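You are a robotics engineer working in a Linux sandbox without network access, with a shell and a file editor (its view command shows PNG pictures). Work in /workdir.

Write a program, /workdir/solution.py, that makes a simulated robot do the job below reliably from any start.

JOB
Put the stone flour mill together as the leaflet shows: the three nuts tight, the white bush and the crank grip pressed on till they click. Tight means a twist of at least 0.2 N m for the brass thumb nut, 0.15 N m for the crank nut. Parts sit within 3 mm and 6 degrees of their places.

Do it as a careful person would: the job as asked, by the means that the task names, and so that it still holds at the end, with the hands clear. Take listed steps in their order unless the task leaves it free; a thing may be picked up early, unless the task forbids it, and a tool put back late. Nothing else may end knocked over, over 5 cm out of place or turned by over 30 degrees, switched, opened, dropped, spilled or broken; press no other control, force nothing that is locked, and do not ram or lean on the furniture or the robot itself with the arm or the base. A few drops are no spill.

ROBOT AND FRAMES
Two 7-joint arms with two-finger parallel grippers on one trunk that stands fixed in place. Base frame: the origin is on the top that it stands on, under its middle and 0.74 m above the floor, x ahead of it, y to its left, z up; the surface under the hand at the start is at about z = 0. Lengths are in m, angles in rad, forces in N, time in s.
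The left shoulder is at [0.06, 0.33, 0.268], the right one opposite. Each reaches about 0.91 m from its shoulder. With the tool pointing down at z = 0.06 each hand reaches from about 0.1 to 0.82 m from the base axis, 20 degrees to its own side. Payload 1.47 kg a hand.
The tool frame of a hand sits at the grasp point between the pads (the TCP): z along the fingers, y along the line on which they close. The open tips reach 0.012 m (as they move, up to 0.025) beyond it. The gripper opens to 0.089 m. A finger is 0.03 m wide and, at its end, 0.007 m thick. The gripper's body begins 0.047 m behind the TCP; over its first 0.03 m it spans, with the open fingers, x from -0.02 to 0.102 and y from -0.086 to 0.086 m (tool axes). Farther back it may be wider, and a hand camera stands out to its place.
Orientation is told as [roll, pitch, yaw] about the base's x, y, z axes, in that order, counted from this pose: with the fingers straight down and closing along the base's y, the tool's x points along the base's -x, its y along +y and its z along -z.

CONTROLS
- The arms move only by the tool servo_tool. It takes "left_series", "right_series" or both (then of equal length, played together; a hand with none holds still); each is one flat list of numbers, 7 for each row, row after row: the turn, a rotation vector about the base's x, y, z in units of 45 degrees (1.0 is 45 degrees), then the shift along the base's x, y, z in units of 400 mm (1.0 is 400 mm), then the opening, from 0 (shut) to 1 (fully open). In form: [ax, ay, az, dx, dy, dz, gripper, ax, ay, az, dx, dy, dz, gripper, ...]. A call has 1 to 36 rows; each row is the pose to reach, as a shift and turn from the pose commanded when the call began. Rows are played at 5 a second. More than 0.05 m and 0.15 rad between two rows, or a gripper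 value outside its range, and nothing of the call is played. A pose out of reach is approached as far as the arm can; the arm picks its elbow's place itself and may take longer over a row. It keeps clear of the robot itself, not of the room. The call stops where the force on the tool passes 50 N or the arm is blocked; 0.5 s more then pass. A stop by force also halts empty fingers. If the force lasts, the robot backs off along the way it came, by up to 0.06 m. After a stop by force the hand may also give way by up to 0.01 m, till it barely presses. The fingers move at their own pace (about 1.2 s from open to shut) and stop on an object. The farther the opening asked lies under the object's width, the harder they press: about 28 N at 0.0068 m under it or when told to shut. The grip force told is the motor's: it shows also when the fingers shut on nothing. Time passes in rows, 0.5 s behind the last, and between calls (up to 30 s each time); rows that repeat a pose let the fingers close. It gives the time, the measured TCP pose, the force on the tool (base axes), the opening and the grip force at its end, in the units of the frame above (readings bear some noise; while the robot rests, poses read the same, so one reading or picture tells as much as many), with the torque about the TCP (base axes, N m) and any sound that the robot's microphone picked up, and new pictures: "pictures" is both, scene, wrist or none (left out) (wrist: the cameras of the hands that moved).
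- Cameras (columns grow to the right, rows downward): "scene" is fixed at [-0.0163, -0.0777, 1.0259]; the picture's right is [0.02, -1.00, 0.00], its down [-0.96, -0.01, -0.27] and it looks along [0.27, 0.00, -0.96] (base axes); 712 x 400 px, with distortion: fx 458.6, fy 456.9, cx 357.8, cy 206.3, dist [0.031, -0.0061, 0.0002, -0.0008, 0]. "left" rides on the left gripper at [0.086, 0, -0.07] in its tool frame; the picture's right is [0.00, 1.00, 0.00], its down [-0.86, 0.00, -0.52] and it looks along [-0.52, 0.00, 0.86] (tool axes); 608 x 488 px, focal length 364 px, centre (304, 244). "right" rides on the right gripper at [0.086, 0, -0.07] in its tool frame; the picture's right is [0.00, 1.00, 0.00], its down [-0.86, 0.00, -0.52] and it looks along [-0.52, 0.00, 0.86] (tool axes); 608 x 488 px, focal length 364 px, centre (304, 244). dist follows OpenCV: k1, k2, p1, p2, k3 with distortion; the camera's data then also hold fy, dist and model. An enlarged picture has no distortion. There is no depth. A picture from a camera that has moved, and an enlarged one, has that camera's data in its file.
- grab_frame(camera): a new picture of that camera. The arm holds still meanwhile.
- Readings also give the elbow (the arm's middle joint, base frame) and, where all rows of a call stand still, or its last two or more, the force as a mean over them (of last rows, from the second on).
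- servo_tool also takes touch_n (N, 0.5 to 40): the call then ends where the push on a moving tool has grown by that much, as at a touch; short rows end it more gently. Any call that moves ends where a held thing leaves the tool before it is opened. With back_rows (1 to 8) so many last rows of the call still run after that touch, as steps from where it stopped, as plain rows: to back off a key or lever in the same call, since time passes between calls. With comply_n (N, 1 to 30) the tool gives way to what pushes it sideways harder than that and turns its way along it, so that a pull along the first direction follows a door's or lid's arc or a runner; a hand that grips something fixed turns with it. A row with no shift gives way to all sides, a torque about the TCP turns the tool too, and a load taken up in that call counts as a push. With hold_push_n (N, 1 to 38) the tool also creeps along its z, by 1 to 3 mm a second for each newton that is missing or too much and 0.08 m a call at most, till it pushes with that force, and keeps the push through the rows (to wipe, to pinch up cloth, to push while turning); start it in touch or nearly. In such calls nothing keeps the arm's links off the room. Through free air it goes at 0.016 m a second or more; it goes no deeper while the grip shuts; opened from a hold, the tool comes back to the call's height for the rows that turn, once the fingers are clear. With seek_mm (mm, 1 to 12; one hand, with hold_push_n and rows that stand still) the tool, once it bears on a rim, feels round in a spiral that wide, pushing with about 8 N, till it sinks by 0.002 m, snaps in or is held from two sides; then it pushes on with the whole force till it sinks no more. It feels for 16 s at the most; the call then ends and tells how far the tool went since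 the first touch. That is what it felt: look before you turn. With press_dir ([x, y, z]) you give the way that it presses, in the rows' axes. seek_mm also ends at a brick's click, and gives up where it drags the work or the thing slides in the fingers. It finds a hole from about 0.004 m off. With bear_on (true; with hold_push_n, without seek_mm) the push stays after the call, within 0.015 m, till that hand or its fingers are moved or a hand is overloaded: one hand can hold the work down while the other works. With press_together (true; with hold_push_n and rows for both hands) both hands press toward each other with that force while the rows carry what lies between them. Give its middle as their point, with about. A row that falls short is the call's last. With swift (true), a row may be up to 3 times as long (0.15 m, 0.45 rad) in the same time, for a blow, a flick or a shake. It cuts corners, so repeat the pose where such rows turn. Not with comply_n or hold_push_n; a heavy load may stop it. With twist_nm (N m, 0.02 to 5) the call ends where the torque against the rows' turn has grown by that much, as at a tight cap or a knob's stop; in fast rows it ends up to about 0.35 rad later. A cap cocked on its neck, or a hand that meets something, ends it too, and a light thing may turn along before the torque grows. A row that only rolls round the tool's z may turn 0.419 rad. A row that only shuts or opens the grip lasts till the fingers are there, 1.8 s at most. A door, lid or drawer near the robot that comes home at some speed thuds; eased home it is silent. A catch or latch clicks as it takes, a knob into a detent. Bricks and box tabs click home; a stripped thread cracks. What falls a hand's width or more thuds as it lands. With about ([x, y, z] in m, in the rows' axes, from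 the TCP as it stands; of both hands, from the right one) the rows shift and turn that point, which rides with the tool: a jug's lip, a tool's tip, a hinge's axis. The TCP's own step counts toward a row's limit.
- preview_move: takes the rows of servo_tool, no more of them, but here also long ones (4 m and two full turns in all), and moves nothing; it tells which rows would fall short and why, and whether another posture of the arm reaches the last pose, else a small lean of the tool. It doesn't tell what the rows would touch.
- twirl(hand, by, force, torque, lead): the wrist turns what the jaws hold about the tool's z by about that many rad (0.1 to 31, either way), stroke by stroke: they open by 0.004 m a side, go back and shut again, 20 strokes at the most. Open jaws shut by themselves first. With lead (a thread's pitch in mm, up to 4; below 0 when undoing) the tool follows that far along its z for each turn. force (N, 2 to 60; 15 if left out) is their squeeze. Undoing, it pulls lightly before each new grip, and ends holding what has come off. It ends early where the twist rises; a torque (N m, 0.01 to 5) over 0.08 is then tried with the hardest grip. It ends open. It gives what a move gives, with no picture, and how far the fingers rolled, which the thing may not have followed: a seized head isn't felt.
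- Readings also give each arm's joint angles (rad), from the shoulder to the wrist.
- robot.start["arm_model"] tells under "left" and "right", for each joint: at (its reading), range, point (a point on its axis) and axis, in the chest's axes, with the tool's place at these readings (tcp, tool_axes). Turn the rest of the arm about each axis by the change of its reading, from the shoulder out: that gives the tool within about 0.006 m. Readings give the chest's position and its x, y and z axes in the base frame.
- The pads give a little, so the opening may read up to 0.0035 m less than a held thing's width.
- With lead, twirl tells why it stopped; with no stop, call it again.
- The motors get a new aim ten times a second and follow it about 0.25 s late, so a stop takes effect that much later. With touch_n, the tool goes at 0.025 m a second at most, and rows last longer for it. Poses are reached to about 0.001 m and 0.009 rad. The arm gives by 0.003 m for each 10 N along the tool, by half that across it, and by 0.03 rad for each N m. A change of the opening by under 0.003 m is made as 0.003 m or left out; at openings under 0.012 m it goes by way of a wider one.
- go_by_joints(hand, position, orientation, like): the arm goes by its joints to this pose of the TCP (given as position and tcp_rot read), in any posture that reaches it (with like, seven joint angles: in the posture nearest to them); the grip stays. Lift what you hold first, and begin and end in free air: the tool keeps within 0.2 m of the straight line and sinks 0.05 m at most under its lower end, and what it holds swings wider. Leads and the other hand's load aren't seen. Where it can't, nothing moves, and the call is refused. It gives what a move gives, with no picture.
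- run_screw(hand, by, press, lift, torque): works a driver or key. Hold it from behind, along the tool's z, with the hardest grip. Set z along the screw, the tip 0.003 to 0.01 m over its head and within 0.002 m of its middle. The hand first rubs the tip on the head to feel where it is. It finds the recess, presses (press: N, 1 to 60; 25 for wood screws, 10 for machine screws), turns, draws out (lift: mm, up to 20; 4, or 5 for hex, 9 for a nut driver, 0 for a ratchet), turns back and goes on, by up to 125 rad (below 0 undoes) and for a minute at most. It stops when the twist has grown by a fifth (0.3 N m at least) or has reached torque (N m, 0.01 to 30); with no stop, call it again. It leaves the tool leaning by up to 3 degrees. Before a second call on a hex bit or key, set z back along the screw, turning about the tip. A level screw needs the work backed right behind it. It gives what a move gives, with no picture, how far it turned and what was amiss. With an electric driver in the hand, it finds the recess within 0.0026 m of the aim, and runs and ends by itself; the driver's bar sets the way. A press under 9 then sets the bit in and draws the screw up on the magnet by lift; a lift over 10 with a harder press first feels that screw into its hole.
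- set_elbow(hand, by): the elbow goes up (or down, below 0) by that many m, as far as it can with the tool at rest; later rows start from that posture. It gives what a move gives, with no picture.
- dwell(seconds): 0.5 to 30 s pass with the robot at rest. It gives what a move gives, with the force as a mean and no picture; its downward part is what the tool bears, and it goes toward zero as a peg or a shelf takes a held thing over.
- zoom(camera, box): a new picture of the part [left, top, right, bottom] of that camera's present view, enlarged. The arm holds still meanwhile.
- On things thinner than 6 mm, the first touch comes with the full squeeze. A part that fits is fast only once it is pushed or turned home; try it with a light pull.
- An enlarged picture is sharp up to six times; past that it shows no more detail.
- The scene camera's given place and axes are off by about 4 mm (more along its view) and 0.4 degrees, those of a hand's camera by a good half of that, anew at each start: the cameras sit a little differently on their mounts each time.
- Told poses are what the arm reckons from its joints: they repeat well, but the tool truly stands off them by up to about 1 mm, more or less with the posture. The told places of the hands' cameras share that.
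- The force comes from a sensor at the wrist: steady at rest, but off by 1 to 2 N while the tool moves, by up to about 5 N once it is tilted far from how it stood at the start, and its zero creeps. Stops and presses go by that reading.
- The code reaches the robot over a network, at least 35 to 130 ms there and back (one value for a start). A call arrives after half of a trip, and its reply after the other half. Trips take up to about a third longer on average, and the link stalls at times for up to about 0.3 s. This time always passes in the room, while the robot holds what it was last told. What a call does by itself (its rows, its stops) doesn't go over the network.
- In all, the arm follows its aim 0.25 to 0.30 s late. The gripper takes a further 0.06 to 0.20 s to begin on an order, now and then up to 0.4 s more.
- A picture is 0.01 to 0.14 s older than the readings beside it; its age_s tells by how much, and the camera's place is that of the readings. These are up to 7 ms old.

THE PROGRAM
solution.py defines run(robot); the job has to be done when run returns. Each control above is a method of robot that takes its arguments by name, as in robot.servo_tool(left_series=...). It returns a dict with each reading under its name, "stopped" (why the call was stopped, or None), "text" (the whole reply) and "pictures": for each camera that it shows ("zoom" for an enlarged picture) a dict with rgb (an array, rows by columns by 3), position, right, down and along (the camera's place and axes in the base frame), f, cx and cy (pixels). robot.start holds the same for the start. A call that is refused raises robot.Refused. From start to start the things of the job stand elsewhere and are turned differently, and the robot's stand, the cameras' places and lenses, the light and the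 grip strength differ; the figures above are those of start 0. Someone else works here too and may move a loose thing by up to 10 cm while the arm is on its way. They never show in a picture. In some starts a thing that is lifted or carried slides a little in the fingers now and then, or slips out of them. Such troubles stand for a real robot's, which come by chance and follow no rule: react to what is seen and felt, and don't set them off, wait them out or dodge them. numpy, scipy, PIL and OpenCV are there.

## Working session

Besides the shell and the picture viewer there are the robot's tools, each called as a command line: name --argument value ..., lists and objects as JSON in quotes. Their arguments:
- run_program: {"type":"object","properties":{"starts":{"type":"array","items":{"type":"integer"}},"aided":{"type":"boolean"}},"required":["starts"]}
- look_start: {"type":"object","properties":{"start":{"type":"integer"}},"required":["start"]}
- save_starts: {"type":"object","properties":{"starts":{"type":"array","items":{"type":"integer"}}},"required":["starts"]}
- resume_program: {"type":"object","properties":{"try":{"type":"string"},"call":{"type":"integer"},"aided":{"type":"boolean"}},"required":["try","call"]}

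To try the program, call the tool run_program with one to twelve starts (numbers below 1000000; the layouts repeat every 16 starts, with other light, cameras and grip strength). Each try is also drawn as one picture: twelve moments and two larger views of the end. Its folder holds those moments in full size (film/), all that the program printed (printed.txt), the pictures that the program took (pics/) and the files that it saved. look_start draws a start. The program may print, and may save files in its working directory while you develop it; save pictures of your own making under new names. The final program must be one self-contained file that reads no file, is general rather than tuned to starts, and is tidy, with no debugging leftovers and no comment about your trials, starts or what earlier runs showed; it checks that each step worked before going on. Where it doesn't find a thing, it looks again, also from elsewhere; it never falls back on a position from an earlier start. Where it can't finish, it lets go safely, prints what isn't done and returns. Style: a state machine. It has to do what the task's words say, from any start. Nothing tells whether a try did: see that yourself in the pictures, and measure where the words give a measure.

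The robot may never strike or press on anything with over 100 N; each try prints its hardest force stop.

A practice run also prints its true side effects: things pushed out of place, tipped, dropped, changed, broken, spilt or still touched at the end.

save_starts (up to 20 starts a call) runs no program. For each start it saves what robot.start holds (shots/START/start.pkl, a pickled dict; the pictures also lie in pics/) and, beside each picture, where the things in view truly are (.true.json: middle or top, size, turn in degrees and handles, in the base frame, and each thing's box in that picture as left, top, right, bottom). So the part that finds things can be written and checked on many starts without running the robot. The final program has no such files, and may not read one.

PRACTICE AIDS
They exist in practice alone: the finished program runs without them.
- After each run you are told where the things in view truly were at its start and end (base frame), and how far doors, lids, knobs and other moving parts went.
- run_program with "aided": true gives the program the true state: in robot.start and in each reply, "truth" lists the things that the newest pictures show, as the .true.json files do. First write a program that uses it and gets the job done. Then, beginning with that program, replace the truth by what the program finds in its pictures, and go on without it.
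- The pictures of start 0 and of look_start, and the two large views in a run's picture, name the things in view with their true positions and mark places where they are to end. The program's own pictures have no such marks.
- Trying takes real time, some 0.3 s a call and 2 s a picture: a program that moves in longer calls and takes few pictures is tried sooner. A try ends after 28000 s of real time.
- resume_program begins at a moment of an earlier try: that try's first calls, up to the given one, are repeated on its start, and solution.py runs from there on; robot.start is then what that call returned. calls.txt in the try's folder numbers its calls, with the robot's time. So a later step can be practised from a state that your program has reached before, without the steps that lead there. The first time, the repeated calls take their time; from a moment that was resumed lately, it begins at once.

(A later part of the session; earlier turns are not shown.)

```bash
cd /workdir/work; cat src/h_job.py | tail -n +331
```

```text
        errand = self.errand
        arm, thing, goal = errand.arm, errand.thing, errand.goal
        self.travel(arm, goal.raised(0.03) @ arm.in_hand.inverse)
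        legs = [(goal.raised(0.01), 5 * MM)] * self.mind_load(arm) + [(goal.raised(-0.006), 1.2 * MM)]
        arm.play(path(arm.aim, [(pose @ arm.in_hand.inverse, step) for pose, step in legs]), touch_n=5)
        thing.pose = goal
        self.let_go(arm, thing, errand.hold.opening)
        thing.pose, thing.stray = settled(thing.kind, goal), self.setbacks[self.step] > 0
        if self.sight(arm, thing, 6 * MM + apart(thing.pose.p, goal.p) / 3) or self.worn_out:
            return State.CHOOSE
        self.sought = thing
        return State.SEARCH

    def drag(self):
        arm, base, before = self.errand.arm, self.room.base, self.errand.arm.tool.p
        arm.haul(self.errand.goal.p - base.pose.p)
        base.pose = base.pose.shifted((arm.tool.p - before) * (1, 1, 0))
        self.let_go(arm, base, self.errand.hold.opening)
        if self.sight(arm, base, 8 * MM, (0.0, -0.33, 0.33)):
            return State.CHOOSE
        self.sought = base
        return State.SEARCH

    def align(self):
        room, step, arm = self.room, self.step, self.errand.arm
        goal = self.goal(step.over)
        above = goal.raised(self.over_mill - goal.p[2]) @ arm.in_hand.inverse
        self.travel(arm, self.lookout(arm, above, room.fitted(step.over)))
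        if not self.mind_load(arm) or (arm.in_hand @ self.errand.grasp).lean > 0.25:
            raise Trouble("it sits askew in the fingers")
        if not self.sight_mates(arm):
            self.sought = room.base
            return State.SEARCH
        if step.kind is GRIP:
            pin = Thing(PIN, room.fitted(CRANK).pose)
            self.sight_twice(arm, pin)
            room.fitted(CRANK).pose = pin.pose
        return State.SLIDE if step.kind is DRAWER else State.INSERT

    def sight_mates(self, arm):
        """Looks at the base and at what the step's part goes on, and tells whether the base was there."""
        if not self.sight(arm, self.room.base, 8 * MM):
            return False
        for mate in dict.fromkeys((self.step.onto, self.step.over)):
            if mate not in (BASE, RUNNER):
                self.sight(arm, self.room.fitted(mate), 4 * MM)
        return True

    @property
    def over_mill(self):
        """The height at which the held part passes over all of the mill."""
        return max(thing.top for thing in self.room.mill) + 0.012

    def insert(self):
        step, arm = self.step, self.errand.arm
        start, end = self.goal(step.over), self.goal(step.onto)
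        rest, past, tries = end.p[2], -0.5 * MM if step.kind is GRIP else 4 * MM, self.jams[step]
        nudge = 0.3 * MM * min(tries, 3) * about_z(2.4 * tries)[:, 0] * (step.push < 8)

        def tool(pose, height):
            return pose.raised(height - pose.p[2]).shifted(nudge) @ arm.in_hand.inverse

        def short():
            return arm.load.pose.p[2] - rest

        def go_on():
            """Gives way to what pushes from the side and goes on down, for as long as that gets further."""
            before = math.inf
            while SEATED < short() < before - MM:
                before, eased = short(), arm.aim.shifted(GIVE * (arm.force - free) * (1, 1, 0))
                arm.play([eased.raised(MM)] + line(eased, eased.raised(-before - past), 1.5 * MM), touch_n=step.push)

        free, self.clicks_before = arm.force, self.clicks
        legs = [(tool(start, self.over_mill), 0.02), (tool(start, step.entry + 3 * MM), 5 * MM)]
        if step.entry > rest + 0.01:
            legs += [(tool(start, step.entry - 4 * MM), MM), (tool(end, rest + 5 * MM), 3 * MM)]
        arm.play(path(arm.aim, [*legs, (tool(end, rest - past), MM)]), touch_n=step.push)
        go_on()
        if short() > SEATED and step.push > 8:
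            arm.play([arm.aim] * 3, hold_push_n=9, seek_mm=3)
            go_on()
        if short() <= SEATED or arm.load.pose.p[2] < step.entry - CAUGHT.get(step.fasten, math.inf):
            return State.CHECK
        self.jams[step] += 1
        self.note_setback(f"it stuck {short() / MM:.0f} mm over its seat")
        arm.move(arm.aim.raised(self.over_mill - arm.load.pose.p[2]), 0.01)
        return State.ALIGN if self.jams[step] % 3 else State.RECOVER

    def slide(self):
        arm, drawer, end = self.errand.arm, self.errand.thing, self.goal(BASE)
        start = drawn_out(end, DRAWER_RUN + 0.008).raised(0.008)
        self.travel(arm, start @ arm.in_hand.inverse)
        self.mind_load(arm)
        marks = ((DRAWER_RUN, 5 * MM), (DRAWER_RUN - 0.016, MM), (0.0, 3 * MM))
        legs = [(drawn_out(end, out).raised(0.6 * MM) @ arm.in_hand.inverse, step) for out, step in marks]
        arm.play(path(arm.aim, legs), touch_n=self.step.push)
        short = (end.p - drawer.pose.p) @ end.R[:, 1]
        if short > 3 * MM:
            self.note_setback(f"it stuck {short / MM:.0f} mm before its place")
            arm.move(arm.aim.shifted((start.p - drawer.pose.p) * (1, 1, 0)), 0.01)
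            return State.ALIGN if self.setbacks[self.step] % 3 else State.RECOVER
        drawer.pose, drawer.step = sagging(end), self.step
        self.let_go(arm, drawer, self.errand.hold.opening)
        return State.CHOOSE

    def shut(self):
        step, drawer = self.step, self.room.done(self.step)
        ease, arm, grasp = self.planner.at_knob(drawer)
        if ease <= 0:
            raise Trouble("no hand gets at its knob")
        self.take_over(arm)
        arm.set_opening(DRAWER_KNOB.opening)
        self.travel(arm, hover_over(drawer.pose @ grasp, drawer))
        if not self.sight(arm, drawer, 6 * MM):
            raise Trouble("it is not where it was")
        self.descend(arm, drawer.pose @ grasp, DRAWER_KNOB.opening)
        arm.shut_on(DRAWER_KNOB.width)
        home = drawn_out(self.room.seat(step), -step.proud)
        marks = (((home.p - drawer.pose.p) @ home.R[:, 1], MM), (4 * MM, 3 * MM), (-4 * MM, MM))
        legs = [(drawn_out(home, out).raised(0.7 * MM) @ grasp, length) for out, length in marks]
        arm.play(path(arm.aim, legs), touch_n=step.push)
        drawer.pose = drawn_out(home, max((home.p - (arm.tool @ grasp.inverse).p) @ home.R[:, 1], 0))
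        self.let_go(arm, drawer, DRAWER_KNOB.opening)
        felt = drawer.pose
        if not (self.sight(arm, drawer, 4 * MM) and self.sight(arm, self.room.base, 4 * MM)):
            raise Trouble("it can't be made out")
        gaps_left = [apart(pose.p, self.room.base.pose(step.at)) for pose in (felt, drawer.pose)]
        if min(gaps_left) > 1.5 * MM or max(gaps_left) > 5 * MM:
            raise Trouble(f"it stands {max(gaps_left) / MM:.0f} mm off its place")
        drawer.fast = True
        print("drawer: shut")
        return State.CHOOSE

    def check(self):
        step, arm, thing = self.step, self.errand.arm, self.errand.thing

        def sits():
            seat = self.room.seat(step).p
            return apart(thing.pose.p, seat) < 3 * MM and (step.fasten or thing.pose.p[2] < seat[2] + 2.5 * MM)

        thing.pose = self.goal(step.onto)
        self.let_go(arm, thing, self.errand.hold.opening)
        if not (self.sight(arm, thing, 5 * MM) and sits()):
            arm.move(arm.aim.raised(max(self.over_mill + 0.03 - arm.aim.p[2], 0.0)))
            self.sight_mates(arm)
            thing.pose, self.sought = self.goal(step.onto), thing
            self.sight_twice(arm, thing)
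            self.sought = None
        if sits():
            thing.step = step
            print(f"{step.kind.name}: in place")
        else:
            self.note_setback("it does not sit in its place")
        return State.CHOOSE

    def come_over(self, arm, thing, tool):
        """Takes a hand over a round part on the mill, and returns its working pose as set right by close looks."""
        before = thing.pose.p
        self.travel(arm, hover_over(tool, thing))
        if not self.sight(arm, self.room.base, 8 * MM):
            raise Trouble("the mill is not where it was")
        self.sight_twice(arm, thing)
        return tool.shifted(thing.pose.p - before)

    def look_at_crank(self):
        """Takes a hand over the crank's nut and looks at the mill; returns that arm and its pose at the nut."""
        room, hold = self.room, CRANK_NUT.holds[0]
        nut, own = room.fitted(CRANK_NUT), [thing for thing in room.mill if thing.kind in (CRANK, GRIP, CRANK_NUT)]
        _, arm, tool = self.planner.over(nut.pose(hold.spot), hold, own)
        self.take_over(arm)
        self.travel(arm, hover_over(tool, max(own, key=lambda thing: thing.top)))
        if not (self.sight(arm, room.base, 8 * MM) and self.sight_crank(arm, room.fitted(CRANK))):
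            arm.wind_to(math.pi / 2 * (-1) ** round(self.setbacks[self.step]))
            if not (self.sight(arm, room.base, 8 * MM) and self.sight_crank(arm, room.fitted(CRANK))):
                raise Trouble("the crank can't be made out")
        return arm, grasp_pose(nut.pose(hold.spot), hold, tool.yaw)

    def clamp_crank(self, width, nut):
        """Closes a level hand over and under the crank's end; returns that arm and the other hand's pose."""
        self.look_at_crank()
        crank = self.room.fitted(CRANK)
        own = [thing for thing in self.room.mill if thing.kind in (CRANK, GRIP, CRANK_NUT)]
        ease, arm, tool, partner = self.planner.clamp(crank.pose, width, *own, nut=nut)
        if ease <= 0:
            raise Trouble("no hand gets at the crank")
        self.take_over(arm)
        arm.set_opening(width + CLAMP_SLACK)
        self.travel(arm, tool.advanced(-STAND_OFF))
        arm.retreat = arm.aim
        if not arm.move(tool, 5 * MM, touch_n=8):
            raise Trouble("something is in the fingers' way")
        arm.shut_on(width)
        return arm, partner

    @staticmethod
    def run_down(arm, nut):
        """Spins a nut down in long strokes, slowly on its last turn, till it resists."""
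        fall = THREAD * STROKE / TURN
        for _ in range(12):
            nut.pose, arm.opening = nut.pose.raised(-fall), nut.kind.holds[0].width + 8 * MM
            arm.wind_to(-STROKE / 2)
            arm.opening = 0.0
            arm.play([arm.aim, arm.aim.raised(-fall)])
            if not arm.roll(STROKE, 0.4 if nut.pose.p[2] > nut.step.at[2] + THREAD else 0.18, twist_nm=0.12):
                break
        arm.opening = nut.kind.holds[0].width + 8 * MM
        arm.wind_to(0.0)

    def tighten(self):
        step, nut, holder = self.step, self.room.done(self.step), None
        hold = nut.kind.holds[0]
        if nut.kind is CRANK_NUT:
            holder, tool = self.clamp_crank(CRANK.height, True)
            arm = self.room.other(holder)
            tool = grasp_pose(nut.pose(hold.spot), hold, tool.yaw)
        else:
            _, arm, tool = self.planner.over(nut.pose(hold.spot), hold, (nut,))
            self.take_over(arm)
        tool = self.come_over(arm, nut, tool)
        self.descend(arm, Pose(tool.p, arm.aim.R), hold.opening)
        self.run_down(arm, nut)
        tight = any(arm.twirl(2, step.twist + 0.1) for _ in range(4))
        nut.pose = nut.pose.raised(step.at[2] - nut.pose.p[2])
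        self.let_go(arm, nut, hold.opening)
        if holder:
            holder.back_off()
        self.sight_twice(arm, nut)
        if not tight or nut.pose.p[2] > step.at[2] + step.proud / 2:
            raise Trouble("it did not come down tight")
        nut.fast = True
        print(f"{nut.kind.name}: tight")
        return State.CHOOSE

    def press(self):
        bush, astride = self.room.done(self.step), Hold(18, 0)
        _, arm, tool = self.planner.over(bush.pose((0, 0, BUSH.height)), astride, self.room.mill)
        self.take_over(arm)
        tool = Pose(self.come_over(arm, bush, tool).p, arm.aim.R)
        self.descend(arm, tool.raised(5 * MM), astride.width)
        arm.move(tool.raised(-4 * MM), MM, touch_n=2)
        arm.lean(30)
        arm.back_off()
        bush.fast = self.clicks > self.clicks_before
        if not bush.fast:
            raise Trouble("it did not click")
        bush.pose = bush.pose.raised(self.step.at[2] - bush.pose.p[2])
        print("bush: clicked home")
        return State.CHOOSE

    def squeeze(self):
        grip = self.room.done(self.step)
        if self.clicks == self.clicks_before:
            self.clamp_crank(CRANK_AND_GRIP, False)[0].back_off()
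        grip.fast = self.clicks > self.clicks_before
        if not grip.fast:
            raise Trouble("it did not click")
        grip.pose = grip.pose.raised(self.step.at[2] - grip.pose.p[2])
        print("crank grip: clicked home")
        return State.CHOOSE

    def finish(self):
        room, (arm, tool) = self.room, self.look_at_crank()
        nut, crank, hold = room.fitted(CRANK_NUT), room.fitted(CRANK), CRANK_NUT.holds[0]
        turn = wrap(crank.pose.yaw - room.base.pose.yaw)
        if abs(turn) < math.radians(1.5):
            self.finished = True
            return State.LEAVE
        tool = self.come_over(arm, nut, tool)
        arm.wind_to(-turn / 2)
        self.descend(arm, Pose(tool.p, arm.aim.R), hold.opening)
        arm.shut_on(hold.width)
        start, past = arm.tool.yaw, math.copysign(0.1, turn) if abs(turn) > 0.2 else 0.0
        angles = [*np.linspace(0, turn + past, 3 + int(abs(turn) / 0.1)), turn]
        arm.play([arm.aim.spun(-angle) for angle in angles], twist_nm=0.1)
        for thing in (crank, room.fitted(GRIP)):
            thing.pose = thing.pose.spun(wrap(arm.tool.yaw - start), nut.pose.p)
        self.let_go(arm, nut, hold.opening)
        self.setbacks[None] += 3
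        return State.CHOOSE

    def recover(self):
        reply = self.robot.dwell(seconds=0.5)
        for arm in self.arms:
            arm.note(reply)
            arm.arrived(arm.aim)
        for arm in sorted(self.arms, key=lambda arm: arm.tool.R[2, 2]):
            if arm.load and arm.width > self.errand.hold.width - 3 * MM:
                pick = Errand(arm.load, arm, self.errand.hold, arm.in_hand.inverse, self.errand.rest, 1.0, 0.0)
                self.errand = self.planner.put_away([pick], self.planner.spaces((arm.load,)))
                if not self.errand:
                    raise Trouble("there is no free spot")
                return State.SET_DOWN
            if arm.load:
                self.sought, arm.load = arm.load, None
            if arm.retreat:
                arm.back_off()
        return State.SEARCH if self.sought and not self.worn_out else State.CHOOSE

    def leave(self):
        for arm in self.arms:
            self.park(arm)
        for step in LEAFLET:
            thing = self.room.done(step)
            if not thing:
                print(f"not done: the {step.kind.name} is not fitted")
            elif step.fasten and not thing.fast:
                print(f"not done: the {step.kind.name} is not made fast")
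        return None
```

```bash
cd /workdir/work; cat src/c_parts.py src/f_find.py
```

```text
# ---------------------------------------------------------------- the kit (sizes in mm)

SIXTH = TURN / 6
THREAD = 1 * MM
THROW = (72, 0)
ALL_ROUND = tuple(range(0, 360, 15))


class Hold:
    """Where the jaws can take an upright part: its width there, the place of their tips, their headings."""

    def __init__(self, width, tips, at=(0, 0), headings=ALL_ROUND):
        self.width, self.spot, self.headings = width * MM, np.array([*at, tips]) * MM, np.radians(headings)
        self.opening = self.width + min(16 * MM, 2 * self.width + 8 * MM)


class Kind:
    """A sort of part: its shape upright on its foot, its colour against the table's (lightness, red and blue on a
    log scale, and how much they vary), its holds (the first is the one for fitting it), the turn after which
    it looks the same (none if it is round), and the other angles at which it can lie on the table."""

    def __init__(self, name, solids, colour, holds, period=0.0, leans=()):
        self.name, self.solids, self.holds, self.period = name, solids, holds, period
        self.leans = np.radians([0, *leans])
        self.colour, gloss = np.array(colour[:3]), colour[3]
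        self.shades = np.array([0.2 * gloss, *(0.025 + 0.1 * gloss * np.abs(self.colour[1:]))])
        self.low = np.min([solid.low for solid in solids], axis=0)
        self.high = np.max([solid.high for solid in solids], axis=0)
        self.middle, self.height = (self.low + self.high) / 2, self.high[2]
        self.corners = np.array(list(itertools.product(*zip(self.low, self.high))))


def ring(outer, height, bevel, inner, lead_in):
    return Lathe([(inner, 0), (outer, 0), (outer, height - bevel), (outer - bevel, height),
                  (inner + lead_in, height), (inner, height - lead_in)])


def knob(radius, height):
    return Lathe([(0, 0), (7, 0), (7, 5), (radius, 5), (radius, height - 0.9), (radius - 0.9, height), (0, height)])


def base_solids():
    return [Prism([rectangle(-72, 72, -45, 45, 8)], 0, 46), Prism([rectangle(-71, 71, -44, 44, 7)], 46, 47),
            tube(0, 26.1, 47, 51, 1.2), tube(0, 3.9, 51, 81.5, 1.2),
            *(tube(0, 2.95, 47, 119.3, 1.0, (x, 0)) for x in (-54, 54)),
            Wire([(-29.8, -45.02, 7.7), (29.8, -45.02, 7.7), (29.8, -45.02, 39), (-29.8, -45.02, 39)])]


def drawer_solids():
    """The origin lies where the front plate meets the box."""
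    return [Prism([rectangle(-28.6, 28.6, 0, 77.6), rectangle(-25.1, 25.1, 0.01, 73.8)], 0, 27.3),
            block(-25.1, 25.1, 0, 73.8, 0, 3.2), block(-33.6, 33.6, -5.8, 0, 0, 32.6),
            Prism([rectangle(-5.9, 5.9, -27.5, -5.8, 2)], 6, 25.3)]


def runner_solids():
    return [Lathe([(10.5, 0), (23.7, 0), (23.7, 19), (22.7, 20), (10.5, 20)]),
            Prism([arc(10.45), hexagon(12.3)], 10, 20), tube(4.2, 10.45, 0, 10),
            *(Wire(level(arc(2.9, at=at), 20)) for at in arc(14.4, 0, 300, count=6))]


def bridge_solids():
    half = np.vstack([[(38, -10.9), (65.2, -12.5), (65.2, 12.5), (38, 10.9)], arc(29.8, 21.5, 158.5, count=24)])
    return [Prism([np.vstack([half, -half]), arc(16.5), arc(3.8, at=(54, 0)), arc(3.8, at=(-54, 0))], 0, 7.5)]


def crank_solids():
    outline = np.vstack([arc(11.9, 34.3, 325.7, count=40), arc(9, -132, 132, THROW, 34)])
    return [Prism([outline, hexagon(10.5)], 0, 7.7), tube(0, 3, 7.7, 25.3, 0.9, THROW)]


def shaft_solids():
    return [Prism([hexagon(11.5)], 1, 10), tube(0, 7, 10, 93.1), Prism([hexagon(10)], 93.1, 99.2),
            Prism([hexagon(8.4)], 100.5, 100.7), tube(0, 3, 100.7, 114.7, 1.0)]


def hopper_solids():
    return [Lathe([(12.5, 0), (15.5, 0), (15.5, 5), (18, 5), (29.6, 36), (29.6, 56), (27.6, 56), (26.6, 55),
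                   (26.6, 36), (12.5, 5)])]


def lid_solids():
    return [Lathe([(9.4, 0), (26, 0), (26, 6), (29.7, 6), (29.7, 13.1), (28.9, 13.9), (10.3, 13.9), (9.4, 13)])]


def plug(bore, stem, step, flange, height):
    return Lathe([(bore, 0), (stem, 0), (stem, step), (flange, step), (flange, height - 0.85),
                  (flange - 0.85, height), (bore, height)])


def grip_solids():
    return [Lathe([(3.2, 0), (8.9, 0), (10.85, 1.9), (10.85, 19.2), (12.3, 28), (10.8, 35), (6.1, 37.5), (0, 37.5),
                   (0, 20), (3.2, 20)])]


ACROSS, LENGTHWISE, SLANTING = (0, 180), (90, 270), (-35, 35, 145, 215)
GREEN, WOOD, BLACK, STEEL = (-0.4, -0.1, 0.01, 1), (-0.05, 0.19, -0.2, 1.3), (-0.7, 0, 0.01, 1.3), (-0.1, 0, 0, 1.6)
BASE = Kind("base", base_solids(), GREEN, [Hold(7.8, 65)], TURN)
CORK = Kind("cork pad", [ring(23.7, 8, 0.5, 4.25, 1)], (-0.24, 0.31, -0.32, 1), [Hold(47.2, 1.5)])
DRAWER = Kind("drawer", drawer_solids(), WOOD,
              [Hold(57.8, 6, (0, 22), LENGTHWISE), Hold(3.9, 10, (0, 75.7), ACROSS),
               *(Hold(3.7, 10, (x, 26), LENGTHWISE) for x in (-26.9, 26.9))], TURN, leans=(180,))
DRAWER_KNOB = Hold(12, 7, (0, -24), LENGTHWISE)
SPRING = Kind("spring", [tube(4.9, 6.6, 1.3, 14.8)], STEEL, [Hold(14, 3)], leans=(90,))
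BED = Kind("bed stone", [ring(23.7, 16, 0.9, 7.9, 1)], (-0.35, 0.01, 0, 1), [Hold(48, 3)], leans=(90,))
RUNNER = Kind("runner stone", runner_solids(), (0.12, 0.11, -0.14, 1), [Hold(48, 4)], SIXTH, leans=(90, 180))
PILLAR = Kind("pillar", [ring(8.75, 53, 0.5, 3.5, 0.7)], BLACK, [Hold(18, 30)], leans=(90,))
CASING = Kind("casing", [ring(29.7, 53, 0.7, 26.7, 0.7)], (-0.35, 0, 0, 1.3), [Hold(59.6, 30)], leans=(90,))
BRIDGE = Kind("bridge", bridge_solids(), GREEN, [Hold(59, 1.3, headings=ACROSS), Hold(59, 1.3, headings=SLANTING)],
              TURN / 2)
NUT = Kind("brass nut", [knob(12.35, 17)], (-0.1, 0.38, -0.55, 3), [Hold(25.4, 6)], leans=(43, 90, 180))
HOPPER = Kind("hopper", hopper_solids(), (-1.0, 0.52, -0.44, 2), [Hold(59.8, 37)], leans=(69.5, 180))
SHAFT = Kind("shaft", shaft_solids(), STEEL, [Hold(14, 80)], SIXTH, leans=(90,))
LID = Kind("lid", lid_solids(), WOOD, [Hold(59, 7)], leans=(180,))
BUSH = Kind("bush", [plug(7.3, 9, 7.5, 13.25, 15.9)], (0.32, 0.02, -0.01, 1), [Hold(26.8, 9)], leans=(60.5, 90, 180))
CRANK = Kind("crank", crank_solids(), GREEN,
             [Hold(13.8, 1.3, (29, 0), ACROSS), Hold(24, 1.3, headings=SLANTING), Hold(6, 11, THROW)], TURN, leans=(-168,))
PIN = Kind("crank's pin", CRANK.solids[1:], STEEL, [])
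WASHER = Kind("washer", [ring(10.7, 4.8, 0.4, 3.45, 0.6)], (0.2, 0.01, 0.01, 2), [Hold(21.6, 0.9)])
CRANK_NUT = Kind("crank nut", [knob(13.3, 17.2)], BLACK, [Hold(27.2, 6)], leans=(38.5, 90, 180))
GRIP = Kind("crank grip", grip_solids(), WOOD, [Hold(24.6, 20)], leans=(87.2,))
HOLDER = Kind("shaft in its holder", [Prism([rectangle(-24, 24, -24, 24, 2), rectangle(-8, 8, -8, 8)], 0, 31.5),
                                      tube(0, 7, 31.5, 98), tube(0, 3, 98, 119.7)], WOOD, [], TURN / 4)


class State(enum.Enum):
    SURVEY = "look over the table and find the parts"
    CHOOSE = "work out what is to be done next"
    LOCATE = "look at a part from close by"
    SEARCH = "give up the place where a part was thought to be"
    GRASP = "pick it up"
    SET_DOWN = "put it on a free spot of the table"
    DRAG = "drag the base toward a place where it can be worked on"
    ALIGN = "bring it over the mill and measure both"
    INSERT = "lower it to its seat"
    SLIDE = "start the drawer into its opening"
    CHECK = "let go and see that it sits"
    SHUT = "shut the drawer"
    TIGHTEN = "turn a nut tight"
    PRESS = "press the bush home"
    SQUEEZE = "squeeze the grip home"
    FINISH = "set the crank as the leaflet shows it"
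    RECOVER = "get clear after trouble"
    LEAVE = "take the hands away and report"


class Step:
    """One part's fitting. Its seat lies in the frame of the part it ends on (the height in that of the base);
    it meets the part it slips over at the entry height, is set with so much push (N),
    and may stand proud of its seat until it is made fast."""

    def __init__(self, kind, at, entry, onto=BASE, over=None, push=12.0, fasten=None, proud=0.0, twist=0.0):
        self.kind, self.at, self.entry, self.proud = kind, np.array(at) * MM, entry * MM, proud * MM
        self.onto, self.over, self.push, self.fasten, self.twist = onto, over or onto, push, fasten, twist
        self.period = SIXTH if kind is CRANK else kind.period


LEAFLET = [
    Step(CORK, (0, 0, 51), 81.5),
    Step(DRAWER, (0, -45, 9.2), 9.2, push=9, fasten=State.SHUT, proud=44),
    Step(SPRING, (0, 0, 59), 81.5),
    Step(BED, (0, 0, 59), 78),
    Step(RUNNER, (0, 0, 75.5), 81.5),
    Step(PILLAR, (54, 0, 47), 119),
    Step(PILLAR, (-54, 0, 47), 119),
    Step(CASING, (0, 0, 47), 95.5),
    Step(BRIDGE, (0, 0, 100), 119),
    Step(NUT, (54, 0, 107.5), 119, fasten=State.TIGHTEN, proud=6.5, twist=0.2),
    Step(NUT, (-54, 0, 107.5), 119, fasten=State.TIGHTEN, proud=6.5, twist=0.2),
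    Step(HOPPER, (0, 0, 102.3), 107.5, BRIDGE),
    Step(SHAFT, (0, 0, 83.4), 95.5, RUNNER),
    Step(LID, (0, 0, 152.3), 158.3, HOPPER),
    Step(BUSH, (0, 0, 158.3), 176.5, LID, SHAFT, fasten=State.PRESS, proud=1.2),
    Step(CRANK, (0, 0, 175.8), 183, SHAFT, push=5),
    Step(WASHER, (0, 0, 183.7), 198, LID, push=7),
    Step(CRANK_NUT, (0, 0, 188.4), 198, LID, fasten=State.TIGHTEN, proud=6, twist=0.15),
    Step(GRIP, (*THROW, 183.5), 201.1, CRANK, push=2.5, fasten=State.SQUEEZE, proud=2),
]


def step_of(kind):
    return next(step for step in LEAFLET if step.kind is kind)


# ---------------------------------------------------------------- finding things on the table

CLUTTER_TOP = 0.27


def tones(view):
    """A picture's lightness and hue on a log scale, and where it is even."""
    tone = cv2.GaussianBlur(np.log(view.rgb.astype(np.float32) + 20), (0, 0), 0.9)
    light = tone.mean(axis=2)
    slope = np.hypot(*(cv2.Sobel(light, -1, *d, scale=1 / 8) for d in ((1, 0), (0, 1))))
    return light, tone - light[..., None], slope < 0.012 + 2.2 * np.percentile(slope[::4, ::4], 30)


def patches(mask):
    """The connected patches of a mask, as labels and the size of each."""
    _, labels, stats, _ = cv2.connectedComponentsWithStats(mask.astype(np.uint8), connectivity=4)
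    return labels, stats[:, cv2.CC_STAT_AREA] * (np.arange(len(stats)) > 0)


def table_grey(views):
    """The table's lightness and hue as one camera shows them: those of the largest even, grey patch."""
    greys = []
    for light, hue, even in map(tones, views):
        labels, sizes = patches(even & (light > 4.2) & (np.abs(hue).max(axis=2) < 0.16))
        patch = labels == sizes.argmax()
        greys.append([np.median(light[patch]), *np.median(hue[patch], axis=0)])
    return np.median(greys, axis=0)


class Shot:
    """A wide view of the table: where it shows bare table, and all colours as they differ from the table's.
    The robot's own links, given as points, are never taken for table."""

    def __init__(self, view, grey, links=()):
        light, hue, even = tones(view)
        light, hue = light - grey[0], hue - grey[1:].astype(np.float32)
        plain = (even & (np.linalg.norm(hue, axis=2) < 0.025) & (light > -0.7) & (light < 0.35)).astype(np.uint8)
        for point in links:
            if view.grain(point) > 0.05 / view.f:
                cv2.circle(plain, np.round(view.project(point)).astype(int).tolist(), int(0.07 / view.grain(point)), 0, -1)
        grain = view.pose.p[2] / view.f
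        gap = cv2.getStructuringElement(cv2.MORPH_ELLIPSE, (1 + 2 * round(5 * MM / grain),) * 2)
        labels, sizes = patches(cv2.morphologyEx(plain, cv2.MORPH_OPEN, gap))
        self.view, self.bare = view, (sizes * grain ** 2 > 0.004)[labels].astype(np.uint8)
        light -= np.median(light[self.bare > 0]) if self.bare.any() else 0.0
        self.colours = np.dstack([light, hue[..., 0], hue[..., 2]]).astype(np.float16)

    def colour_of(self, thing):
        pixels = self.view.project(thing.corners)
        low, high = np.maximum(pixels.min(0), 0), np.minimum(pixels.max(0), self.view.size - 1)
        grid = np.stack(np.meshgrid(*np.linspace(low, high, 22).T), -1).reshape(-1, 2)
        on_it = hidden(self.view.on_level(grid, -MM), self.view.pose.p, [(thing.kind.solids, thing.pose)])
        columns, rows = np.round(grid[on_it] if on_it.any() else grid).astype(int).T
        return np.median(self.colours[rows, columns].astype(float), axis=0)

    def sight_of(self, thing):
        """The share of a part that is in the picture and clear of the fingers."""
        points, view = np.vstack([thing.corners, (thing.corners + thing.middle) / 2]), self.view
        return np.mean(view.shows(view.project(points), 0) & ~hidden(points, view.pose.p, view.bodies))

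    def sees_through(self, thing):
        pixel = self.view.project(thing.middle)
        return bool(self.view.shows(pixel) and self.bare[int(pixel[1]), int(pixel[0])])

    def confirm(self, agreed):
        """Keeps only the bare patches that other pictures bear out in good part."""
        labels, sizes = patches(self.bare)
        self.bare &= (np.bincount(labels.ravel(), agreed.ravel()) > 0.25 * sizes)[labels]

    def forget(self, thing):
        """Counts a part, with the shadow round it, as bare table, unless something else hides it."""
        near, round_it = np.zeros((2, *self.bare.shape), np.uint8)
        for outline in outlines(thing.kind, thing.pose, self.view.project):
            for mask, width in ((near, 0.018), (round_it, 0.05)):
                cv2.fillPoly(mask, [outline], 1)
                cv2.polylines(mask, [outline], True, 1, max(1, int(width / max(self.view.grain(thing.pose.p), 1e-4))))
        if 3 * np.sum(self.bare[round_it > near]) > np.sum(round_it > near):
            self.bare |= near


def outlines(kind, pose, project):
    """Polygons that together cover a part in a picture or on a map."""
    for solid in kind.solids:
        if not isinstance(solid, Wire):
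            pixels = np.round(project(pose(solid_points(solid)))).astype(np.int32)
            is_plate = isinstance(solid, Prism) and solid.high[2] < 0.01 and abs(pose.R[2, 2]) > 0.9
            yield from np.split(pixels, 2) if is_plate else [cv2.convexHull(pixels)]


class Chart:
    """A grid over the table; rows run along y and columns along x."""

    def __init__(self, cell):
        self.cell, self.low = cell, np.array([-0.04, -0.84])
        self.size = [round(0.88 / cell), round(1.68 / cell)]

    def place(self, columns, rows):
        return self.low[0] + self.cell * columns, self.low[1] + self.cell * rows

    def warp(self, view, z):
        """The mapping from a picture to the grid, laid at this height."""
        pixels = (view.size * np.array([(0.3, 0.3), (0.7, 0.3), (0.7, 0.7), (0.3, 0.7)])).astype(np.float32)
        cells = (view.on_level(pixels, z)[:, :2] - self.low) / self.cell
        return cv2.getPerspectiveTransform(pixels, cells.astype(np.float32))

    def empty(self, shots, z):
        """How many pictures see through each cell, at this height, to bare table."""
        return sum(cv2.warpPerspective(shot.bare, self.warp(shot.view, z), self.size, flags=cv2.INTER_NEAREST)
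                   for shot in shots)


def guises(kind, fallen):
    """How a part may be met on the table: as it is laid out or, if it may have fallen, any way up."""
    leans = kind.leans if fallen else {GRIP: kind.leans[1:2], SHAFT: ()}.get(kind, kind.leans[:1])
    return [Thing(kind, resting(kind, turned((0, lean, 0)))) for lean in leans] + [Thing(HOLDER, Pose())] * (kind is SHAFT)


def candidates(guise, shots, chart):
    """The places where an island in the bare table has about the outline of a part, the likeliest first."""
    kind, body = guise.kind, max(guise.kind.solids, key=lambda solid: np.prod(solid.high - solid.low))
    filled = np.float32(chart.empty(shots, 0.7 * guise.pose(solid_points(body))[:, 2].max()) == 0)
    half = int((extent(kind.solids)[1] + 0.016) / chart.cell)
    poses = [guise.pose.spun(yaw, 0 * UP) for yaw in np.arange(0, guise.period - 0.01, TURN / 24)]
    poses = poses if guise.period > SIXTH else [guise.pose]
    score, which = np.zeros_like(filled), np.zeros(filled.shape, np.uint8)
    for number, pose in enumerate(poses):
        shape = np.zeros((2 * half + 1,) * 2, np.uint8)
        for outline in outlines(kind, pose, lambda points: points[:, :2] / chart.cell + half):
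            cv2.fillPoly(shape, [outline], 1)
        outside = cv2.distanceTransform(1 - shape, cv2.DIST_L2, 3) * chart.cell
        core, rim = outside <= 2.5 * MM, (outside > 6 * MM) & (outside < 14 * MM)
        match = cv2.filter2D(filled, -1, (core / core.sum() - rim / rim.sum()).astype(np.float32))
        which[match > score], score = number, np.maximum(score, match)
    while score.max() > 0.3:
        _, peak, _, (column, row) = cv2.minMaxLoc(score)
        cv2.circle(score, (column, row), int(0.016 / chart.cell), 0.0, -1)
        yield peak, Thing(kind, poses[which[row, column]].shifted((*chart.place(column, row), 0)))


def likeness(thing, shots):
    """Sets a candidate's place right, and tells how well the nearest pictures bear out its edges and colour."""
    kind = thing.kind
    shots = sorted((shot for shot in shots if shot.sight_of(thing) > 0.4),
                   key=lambda shot: np.linalg.norm(thing.middle - shot.view.pose.p) - shot.sight_of(thing))[:4]

    def off_colour():
        misses = [np.linalg.norm((shot.colour_of(thing) - kind.colour) / kind.shades) for shot in shots]
        return np.percentile(misses, 25) if shots else math.inf

    if off_colour() > 4:
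        return 0.0
    turns = np.radians(range(-12, 13, 3) if thing.period > SIXTH else (0,))
    spread = (5 * MM, 5 * MM, 0, 0, 0, 0.1 * (len(turns) > 1))
    freedom = Freedom((9 * MM, 9 * MM, 0), spread, [(0, 0, turn) for turn in turns])
    views = [shot.view.cut(thing.corners, 0.02) for shot in shots]
    poses = [search_pose(kind.solids, thing.pose, view, freedom, (), view.grain(thing.pose.p)) for view in views]
    middles = np.array([pose(kind.middle) for pose in poses])
    scatter = np.linalg.norm(middles - np.median(middles, axis=0), axis=1)
    fit = fit_model(kind.solids, poses[scatter.argmin()], views, Freedom((0, 0, 0), spread))
    thing.pose = fit.pose
    return fit.share - 0.15 * max(off_colour() - 1, 0) - 0.02 * np.median(scatter) / MM - 0.15 / len(views)


def overlap(a, b):
    points = [np.vstack([thing.pose(part_points(thing.kind)), thing.middle * (1, 1, 0)]) for thing in (a, b)]
    return min(clearance(points[0], b.columns), clearance(points[1], a.columns)) < -4 * MM


def proposals(kind, known, fallen, shots):
    """Candidates for a part, each with a score, leaving out what stands where known things do."""
    for guise in guises(kind, fallen):
        fresh = ((outline, thing) for outline, thing in candidates(guise, shots, Chart(2 * MM))
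                 if not any(overlap(thing, other) for other in known))
        for outline, thing in itertools.islice(fresh, int(8 + 0.2 / extent(kind.solids)[1])):
            thing.stray = fallen and thing.kind not in (BASE, HOLDER)
            yield likeness(thing, shots) + 0.5 * outline - 0.03 * fallen * thing.pose.lean, thing


def find_parts(wanted, known, room, shots, least, fallen=False):
    """Shares the likely places out among the wanted parts. The kit's parts lie together, so what lies far from
    the rest counts for less, and so does a place where a close look did not find the part."""
    found = sorted(((score, kind, thing) for kind in dict.fromkeys(wanted)
                    for score, thing in proposals(kind, known, fallen, shots) if score > least),
                   key=lambda entry: -entry[0])
    if not found:
        return []
    centre = np.median([thing.middle for thing in known or [entry[2] for entry in found[:12]]], axis=0)
    places, worth, choices = [], np.zeros((len(wanted), len(found))), {}
    for score, kind, thing in found:
        score -= max(apart(thing.middle, centre) - 0.45, 0) + least
        score -= 0.15 * sum(other.kind is kind and apart(other.middle, thing.middle) < 0.012 for other in room.doubts)
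        place = next((i for i, other in enumerate(places) if overlap(thing, other)), len(places))
        places += [thing] * (place == len(places))
        for row in (row for row, other in enumerate(wanted) if other is kind and score > worth[row, place]):
            worth[row, place], choices[row, place] = score, thing
    return [choices[pair] for pair in zip(*linear_sum_assignment(worth, maximize=True)) if pair in choices]


def lettered_way(base, shots):
    """The base's pose or its half turn, whichever has the bright lettering over the drawer's opening."""
    strip = level(np.mgrid[-40:41:2, -41:-28:2].reshape(2, -1).T, 47) * MM

    def brightness(pose):
        return sum(np.mean(sampled(shot.view.rgb, shot.view.project(pose(strip))))
                   for shot in shots if shot.sight_of(base) > 0.9)

    return max((base.pose, base.pose.spun(math.pi)), key=brightness)


def camera_tilts(albums, things):
    """For each camera's album of shots, the small turn about the finger tips that makes them all agree on where
    the parts are. The parts are moved to those places."""
    tips, sightings = MOUNT.inverse((0, 0, tip_length(OPEN))), []
    freedom = Freedom((5 * MM, 5 * MM, 0), (5 * MM, 5 * MM, 0, 0, 0, 0))
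    for (camera, album), (number, thing) in itertools.product(enumerate(albums), enumerate(things)):
        for view in (shot.view for shot in album if shot.sight_of(thing) == 1):
            fit = fit_model(thing.kind.solids, thing.pose, [view.cut(thing.corners, 0.012)], freedom)
            if fit.share > 0.5:
                sightings.append((camera, number, view.pose, view.pose.inverse(fit.pose(thing.kind.middle))))

    def unpack(values):
        turns, shifts = values[:6].reshape(2, 3) * 0.002, level(values[6:].reshape(-1, 2), 0) * 0.01
        return [Pose(tips - turned(turn) @ tips, turned(turn)) for turn in turns], shifts

    def misses(values):
        tilts, shifts = unpack(values)
        middles = [thing.middle + shift for thing, shift in zip(things, shifts)]
        rays = [unit((pose @ tilts[camera]).inverse(middles[number])) - unit(seen)
                for camera, number, pose, seen in sightings]
        return np.concatenate([0.5 * values, np.ravel(rays) / 0.001])

    tilts, shifts = unpack(least_squares(misses, np.zeros(6 + 2 * len(things)), loss="soft_l1", ftol=1e-4).x)
    for thing, shift in zip(things, shifts):
        thing.pose = thing.pose.shifted(shift)
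    return tilts


def map_room(room, shots):
    """Notes the bare table, and everything else that the pictures can't see through as columns of clutter."""
    chart = Chart(8 * MM)
    agreed = np.uint8(chart.empty(shots, 0.0) > 1)
    for shot in shots:
        shot.confirm(cv2.warpPerspective(agreed, chart.warp(shot.view, 0.0), shot.view.size.tolist(),
                                         flags=cv2.INTER_NEAREST | cv2.WARP_INVERSE_MAP))
        for thing in room.things:
            shot.forget(thing)
    labels, sizes = patches(chart.empty(shots, 0.0) > 0)
    x, y = chart.place(*np.meshgrid(*map(np.arange, chart.size)))
    cells = np.stack([x, y, 0 * x], axis=-1)
    room.floor = cells[::2, ::2][((labels == sizes.argmax()) & (x > 0.1))[::2, ::2]]
    known = [*room.holder, *(piece for thing in room.things for piece in thing.columns)] or TRUNK
    standing = np.array([gaps(row, known)[0].min(axis=1) > 0.012 for row in cells]) & (x > 0.06)
    heights = np.zeros_like(x)
    for foot in (np.zeros(2), *(arm.shoulder for arm in room.arms)):
        standing &= np.hypot(x - foot[0], y - foot[1]) > 0.11
    for z in np.arange(4 * MM, CLUTTER_TOP, 0.02):
        standing &= chart.empty(shots, z) == 0
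        heights[standing] = z + 0.02
    room.clutter = [column(room.floor[:, 0].max() + 0.11, 0, 1, half=(0.1, 1))]
    for i, strip in enumerate(heights.T):
        for top, run in itertools.groupby(enumerate(strip), key=lambda cell: cell[1]):
            rows = [row for row, _ in run]
            if top:
                half = np.array([1, len(rows)]) * chart.cell / 2
                room.clutter.append(column(*chart.place(i, np.mean(rows)), top, half=tuple(half)))
```

```bash
cd /workdir/work; for s in 7 9 10 12 14; do echo == $s; grep -vE "^\s+(fit|\[call|not done)|^not done" /workdir/runs/036_start$s/log.txt | tail -n 22 | cut -c1-210; done
```

```text
== 7
shaft: not found: shaft
    cpu 5.8
    thing cork pad     [120.04  -6.53   4.  ] yaw -0 lean 0.00
    thing drawer       [  79.3  -140.87   16.3 ] yaw -177 lean 0.00
    thing bed stone    [201.4  275.78   8.  ] yaw -0 lean 0.00
    thing runner stone [344.37 137.42  10.  ] yaw 0 lean 0.00
    thing pillar       [ 387.72 -272.41   26.5 ] yaw -0 lean 0.00
    thing pillar       [ 475.27 -137.95   26.5 ] yaw -0 lean 0.00
    thing casing       [226.72 -48.42  26.5 ] yaw -0 lean 0.00
    thing bridge       [440.46 295.64   3.75] yaw 150 lean 0.00
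    thing brass nut    [ 347.76 -271.46    8.5 ] yaw -0 lean 0.00
    thing brass nut    [ 199.78 -312.19    8.5 ] yaw 0 lean 0.00
    thing lid          [ 292.32 -433.49    6.95] yaw 0 lean 0.00
    thing bush         [ 393.54 -326.59    7.95] yaw -0 lean 0.00
    thing crank        [496.06  23.73  12.65] yaw 102 lean 0.00
    thing washer       [557.58  66.27   2.4 ] yaw 0 lean 0.00
    thing crank nut    [335.1  349.55   8.6 ] yaw 0 lean 0.00
    thing crank grip   [229.95 126.76  11.83] yaw 158 lean 1.52
    thing hopper       [406.77  73.31  28.  ] yaw -0 lean 0.00
    thing spring       [472.89 183.27   6.75] yaw 0 lean 0.00
    thing base         [351.27 -72.94  59.65] yaw -97 lean 0.00
LEAVE  [call 421 t 699 real 892]
== 9
hopper: not found: hopper
    cpu 2.4
    thing cork pad     [271.34 -38.29   4.  ] yaw 0 lean 0.00
    thing drawer       [150.27 -86.99  16.3 ] yaw 150 lean 0.00
    thing spring       [194.33 134.15   6.75] yaw -0 lean 0.00
    thing bed stone    [373.2  293.99   8.  ] yaw 0 lean 0.00
    thing runner stone [483.25 313.12  10.  ] yaw 0 lean 0.00
    thing pillar       [88.98 86.83 26.5 ] yaw -0 lean 0.00
    thing pillar       [518.39 -93.96  26.5 ] yaw 0 lean 0.00
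    thing casing       [247.12 358.54  26.5 ] yaw 0 lean 0.00
    thing bridge       [611.82 293.71   3.75] yaw 146 lean 0.00
    thing brass nut    [ 490.31 -210.08    8.5 ] yaw 0 lean 0.00
    thing shaft        [499.3  138.26  62.85] yaw 34 lean 0.00
    thing lid          [470.46  32.98   6.95] yaw -0 lean 0.00
    thing washer       [132.43 174.46   2.4 ] yaw -0 lean 0.00
    thing crank nut    [494.98 210.4    8.6 ] yaw 0 lean 0.00
    thing crank grip   [401.08 418.2   11.83] yaw 159 lean 1.52
    thing bush         [361.77 -40.05   7.95] yaw -0 lean 0.00
    thing brass nut    [ 359.18 -118.68    8.5 ] yaw 0 lean 0.00
    thing crank        [ 413.   -100.58   12.65] yaw -133 lean 0.00
    thing base         [284.06 122.08  59.65] yaw -85 lean 0.00
LEAVE  [call 505 t 839 real 1032]
== 10
brass nut: not found: crank grip
    cpu 3.2
    thing cork pad     [482.   233.55   4.  ] yaw 0 lean 0.00
    thing drawer       [272.8  -84.88  16.3 ] yaw -90 lean 0.00
    thing spring       [214.86  13.11   6.75] yaw 0 lean 0.00
    thing bed stone    [214.96 185.15   8.  ] yaw -0 lean 0.00
    thing pillar       [289.06 178.23  26.5 ] yaw 0 lean 0.00
    thing bridge       [655.95 267.17   3.75] yaw 117 lean 0.00
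    thing brass nut    [132.97  -6.04   8.5 ] yaw -0 lean 0.00
    thing hopper       [ 164.54 -123.96   28.  ] yaw -0 lean 0.00
    thing shaft        [497.1   98.95  62.85] yaw 7 lean 0.00
    thing lid          [ 387.95 -219.68    6.95] yaw -0 lean 0.00
    thing bush         [ 295.83 -293.72    7.95] yaw 0 lean 0.00
    thing crank        [ 411.1  -322.1    12.65] yaw 45 lean 0.00
    thing washer       [369.72 310.69   2.4 ] yaw 0 lean 0.00
    thing pillar       [552.63 167.83  26.5 ] yaw -0 lean 0.00
    thing crank nut    [445.76 317.73   8.6 ] yaw 0 lean 0.00
    thing casing       [ 248.59 -200.27   26.5 ] yaw 0 lean 0.00
    thing runner stone [ 344.36 -188.67   10.  ] yaw 52 lean 0.00
    thing brass nut    [492.43 -54.09   8.5 ] yaw 0 lean 0.00
    thing base         [338.63  39.42  59.65] yaw 153 lean 0.00
LEAVE  [call 765 t 1196 real 1451]
== 12
hopper: not found: hopper
    cpu 2.9
    thing cork pad     [178.77  12.07   4.  ] yaw 0 lean 0.00
    thing drawer       [ 290.35 -468.97   16.3 ] yaw 58 lean 0.00
    thing spring       [508.11 128.32   6.75] yaw 0 lean 0.00
    thing bed stone    [358.92 291.96   8.  ] yaw -0 lean 0.00
    thing runner stone [669.25  86.15  10.  ] yaw -0 lean 0.00
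    thing pillar       [ 244.07 -195.37   26.5 ] yaw 0 lean 0.00
    thing pillar       [ 158.6  -144.46   26.5 ] yaw 0 lean 0.00
    thing casing       [496.91 303.71  26.5 ] yaw -0 lean 0.00
    thing bridge       [550.24  33.02   3.75] yaw 96 lean 0.00
    thing brass nut    [ 226.38 -144.14    8.5 ] yaw 0 lean 0.00
    thing brass nut    [139.63 -96.02   8.5 ] yaw -0 lean 0.00
    thing shaft        [468.42 -12.8   62.85] yaw 6 lean 0.00
    thing lid          [ 432.16 -416.78    6.95] yaw 0 lean 0.00
    thing bush         [ 209.03 -340.58    7.95] yaw -0 lean 0.00
    thing crank        [ 412.92 -254.15   12.65] yaw -78 lean 0.00
    thing washer       [306.23 106.69   2.4 ] yaw -0 lean 0.00
    thing crank nut    [338.24  51.28   8.6 ] yaw -0 lean 0.00
    thing crank grip   [402.54 151.97  11.83] yaw 152 lean 1.52
    thing base         [325.1  -70.65  59.65] yaw -97 lean 0.00
LEAVE  [call 185 t 318 real 397]
== 14
shaft: not found: shaft
    cpu 6.3
    thing cork pad     [311.59 153.33   4.  ] yaw 0 lean 0.00
    thing drawer       [ 405.96 -311.67   16.3 ] yaw 83 lean 0.00
    thing spring       [414.63 108.22   6.75] yaw 0 lean 0.00
    thing bed stone    [66.86 86.64  8.  ] yaw -0 lean 0.00
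    thing pillar       [ 368.93 -228.79   26.5 ] yaw -0 lean 0.00
    thing pillar       [169.21 -30.75  26.5 ] yaw 0 lean 0.00
    thing casing       [459.59 298.65  26.5 ] yaw -0 lean 0.00
    thing bridge       [574.42  64.63   3.75] yaw 21 lean 0.00
    thing brass nut    [ 229.48 -214.84    8.5 ] yaw -0 lean 0.00
    thing hopper       [ 208.95 -105.79   28.  ] yaw -0 lean 0.00
    thing lid          [ 341.7  -467.38    6.95] yaw 0 lean 0.00
    thing bush         [ 446.51 -116.24    7.95] yaw -0 lean 0.00
    thing crank        [ 156.15 -397.43   12.65] yaw -105 lean 0.00
    thing washer       [376.18  87.87   2.4 ] yaw 0 lean 0.00
    thing crank nut    [589.84 154.78   8.6 ] yaw -0 lean 0.00
    thing crank grip   [426.71 190.43  11.83] yaw 99 lean 1.52
    thing runner stone [327.25 248.12  10.  ] yaw 38 lean 0.00
    thing brass nut    [ 297.47 -392.15    8.5 ] yaw 0 lean 0.00
    thing base         [350.31 -87.78  59.65] yaw -96 lean 0.00
LEAVE  [call 547 t 912 real 1123]
```

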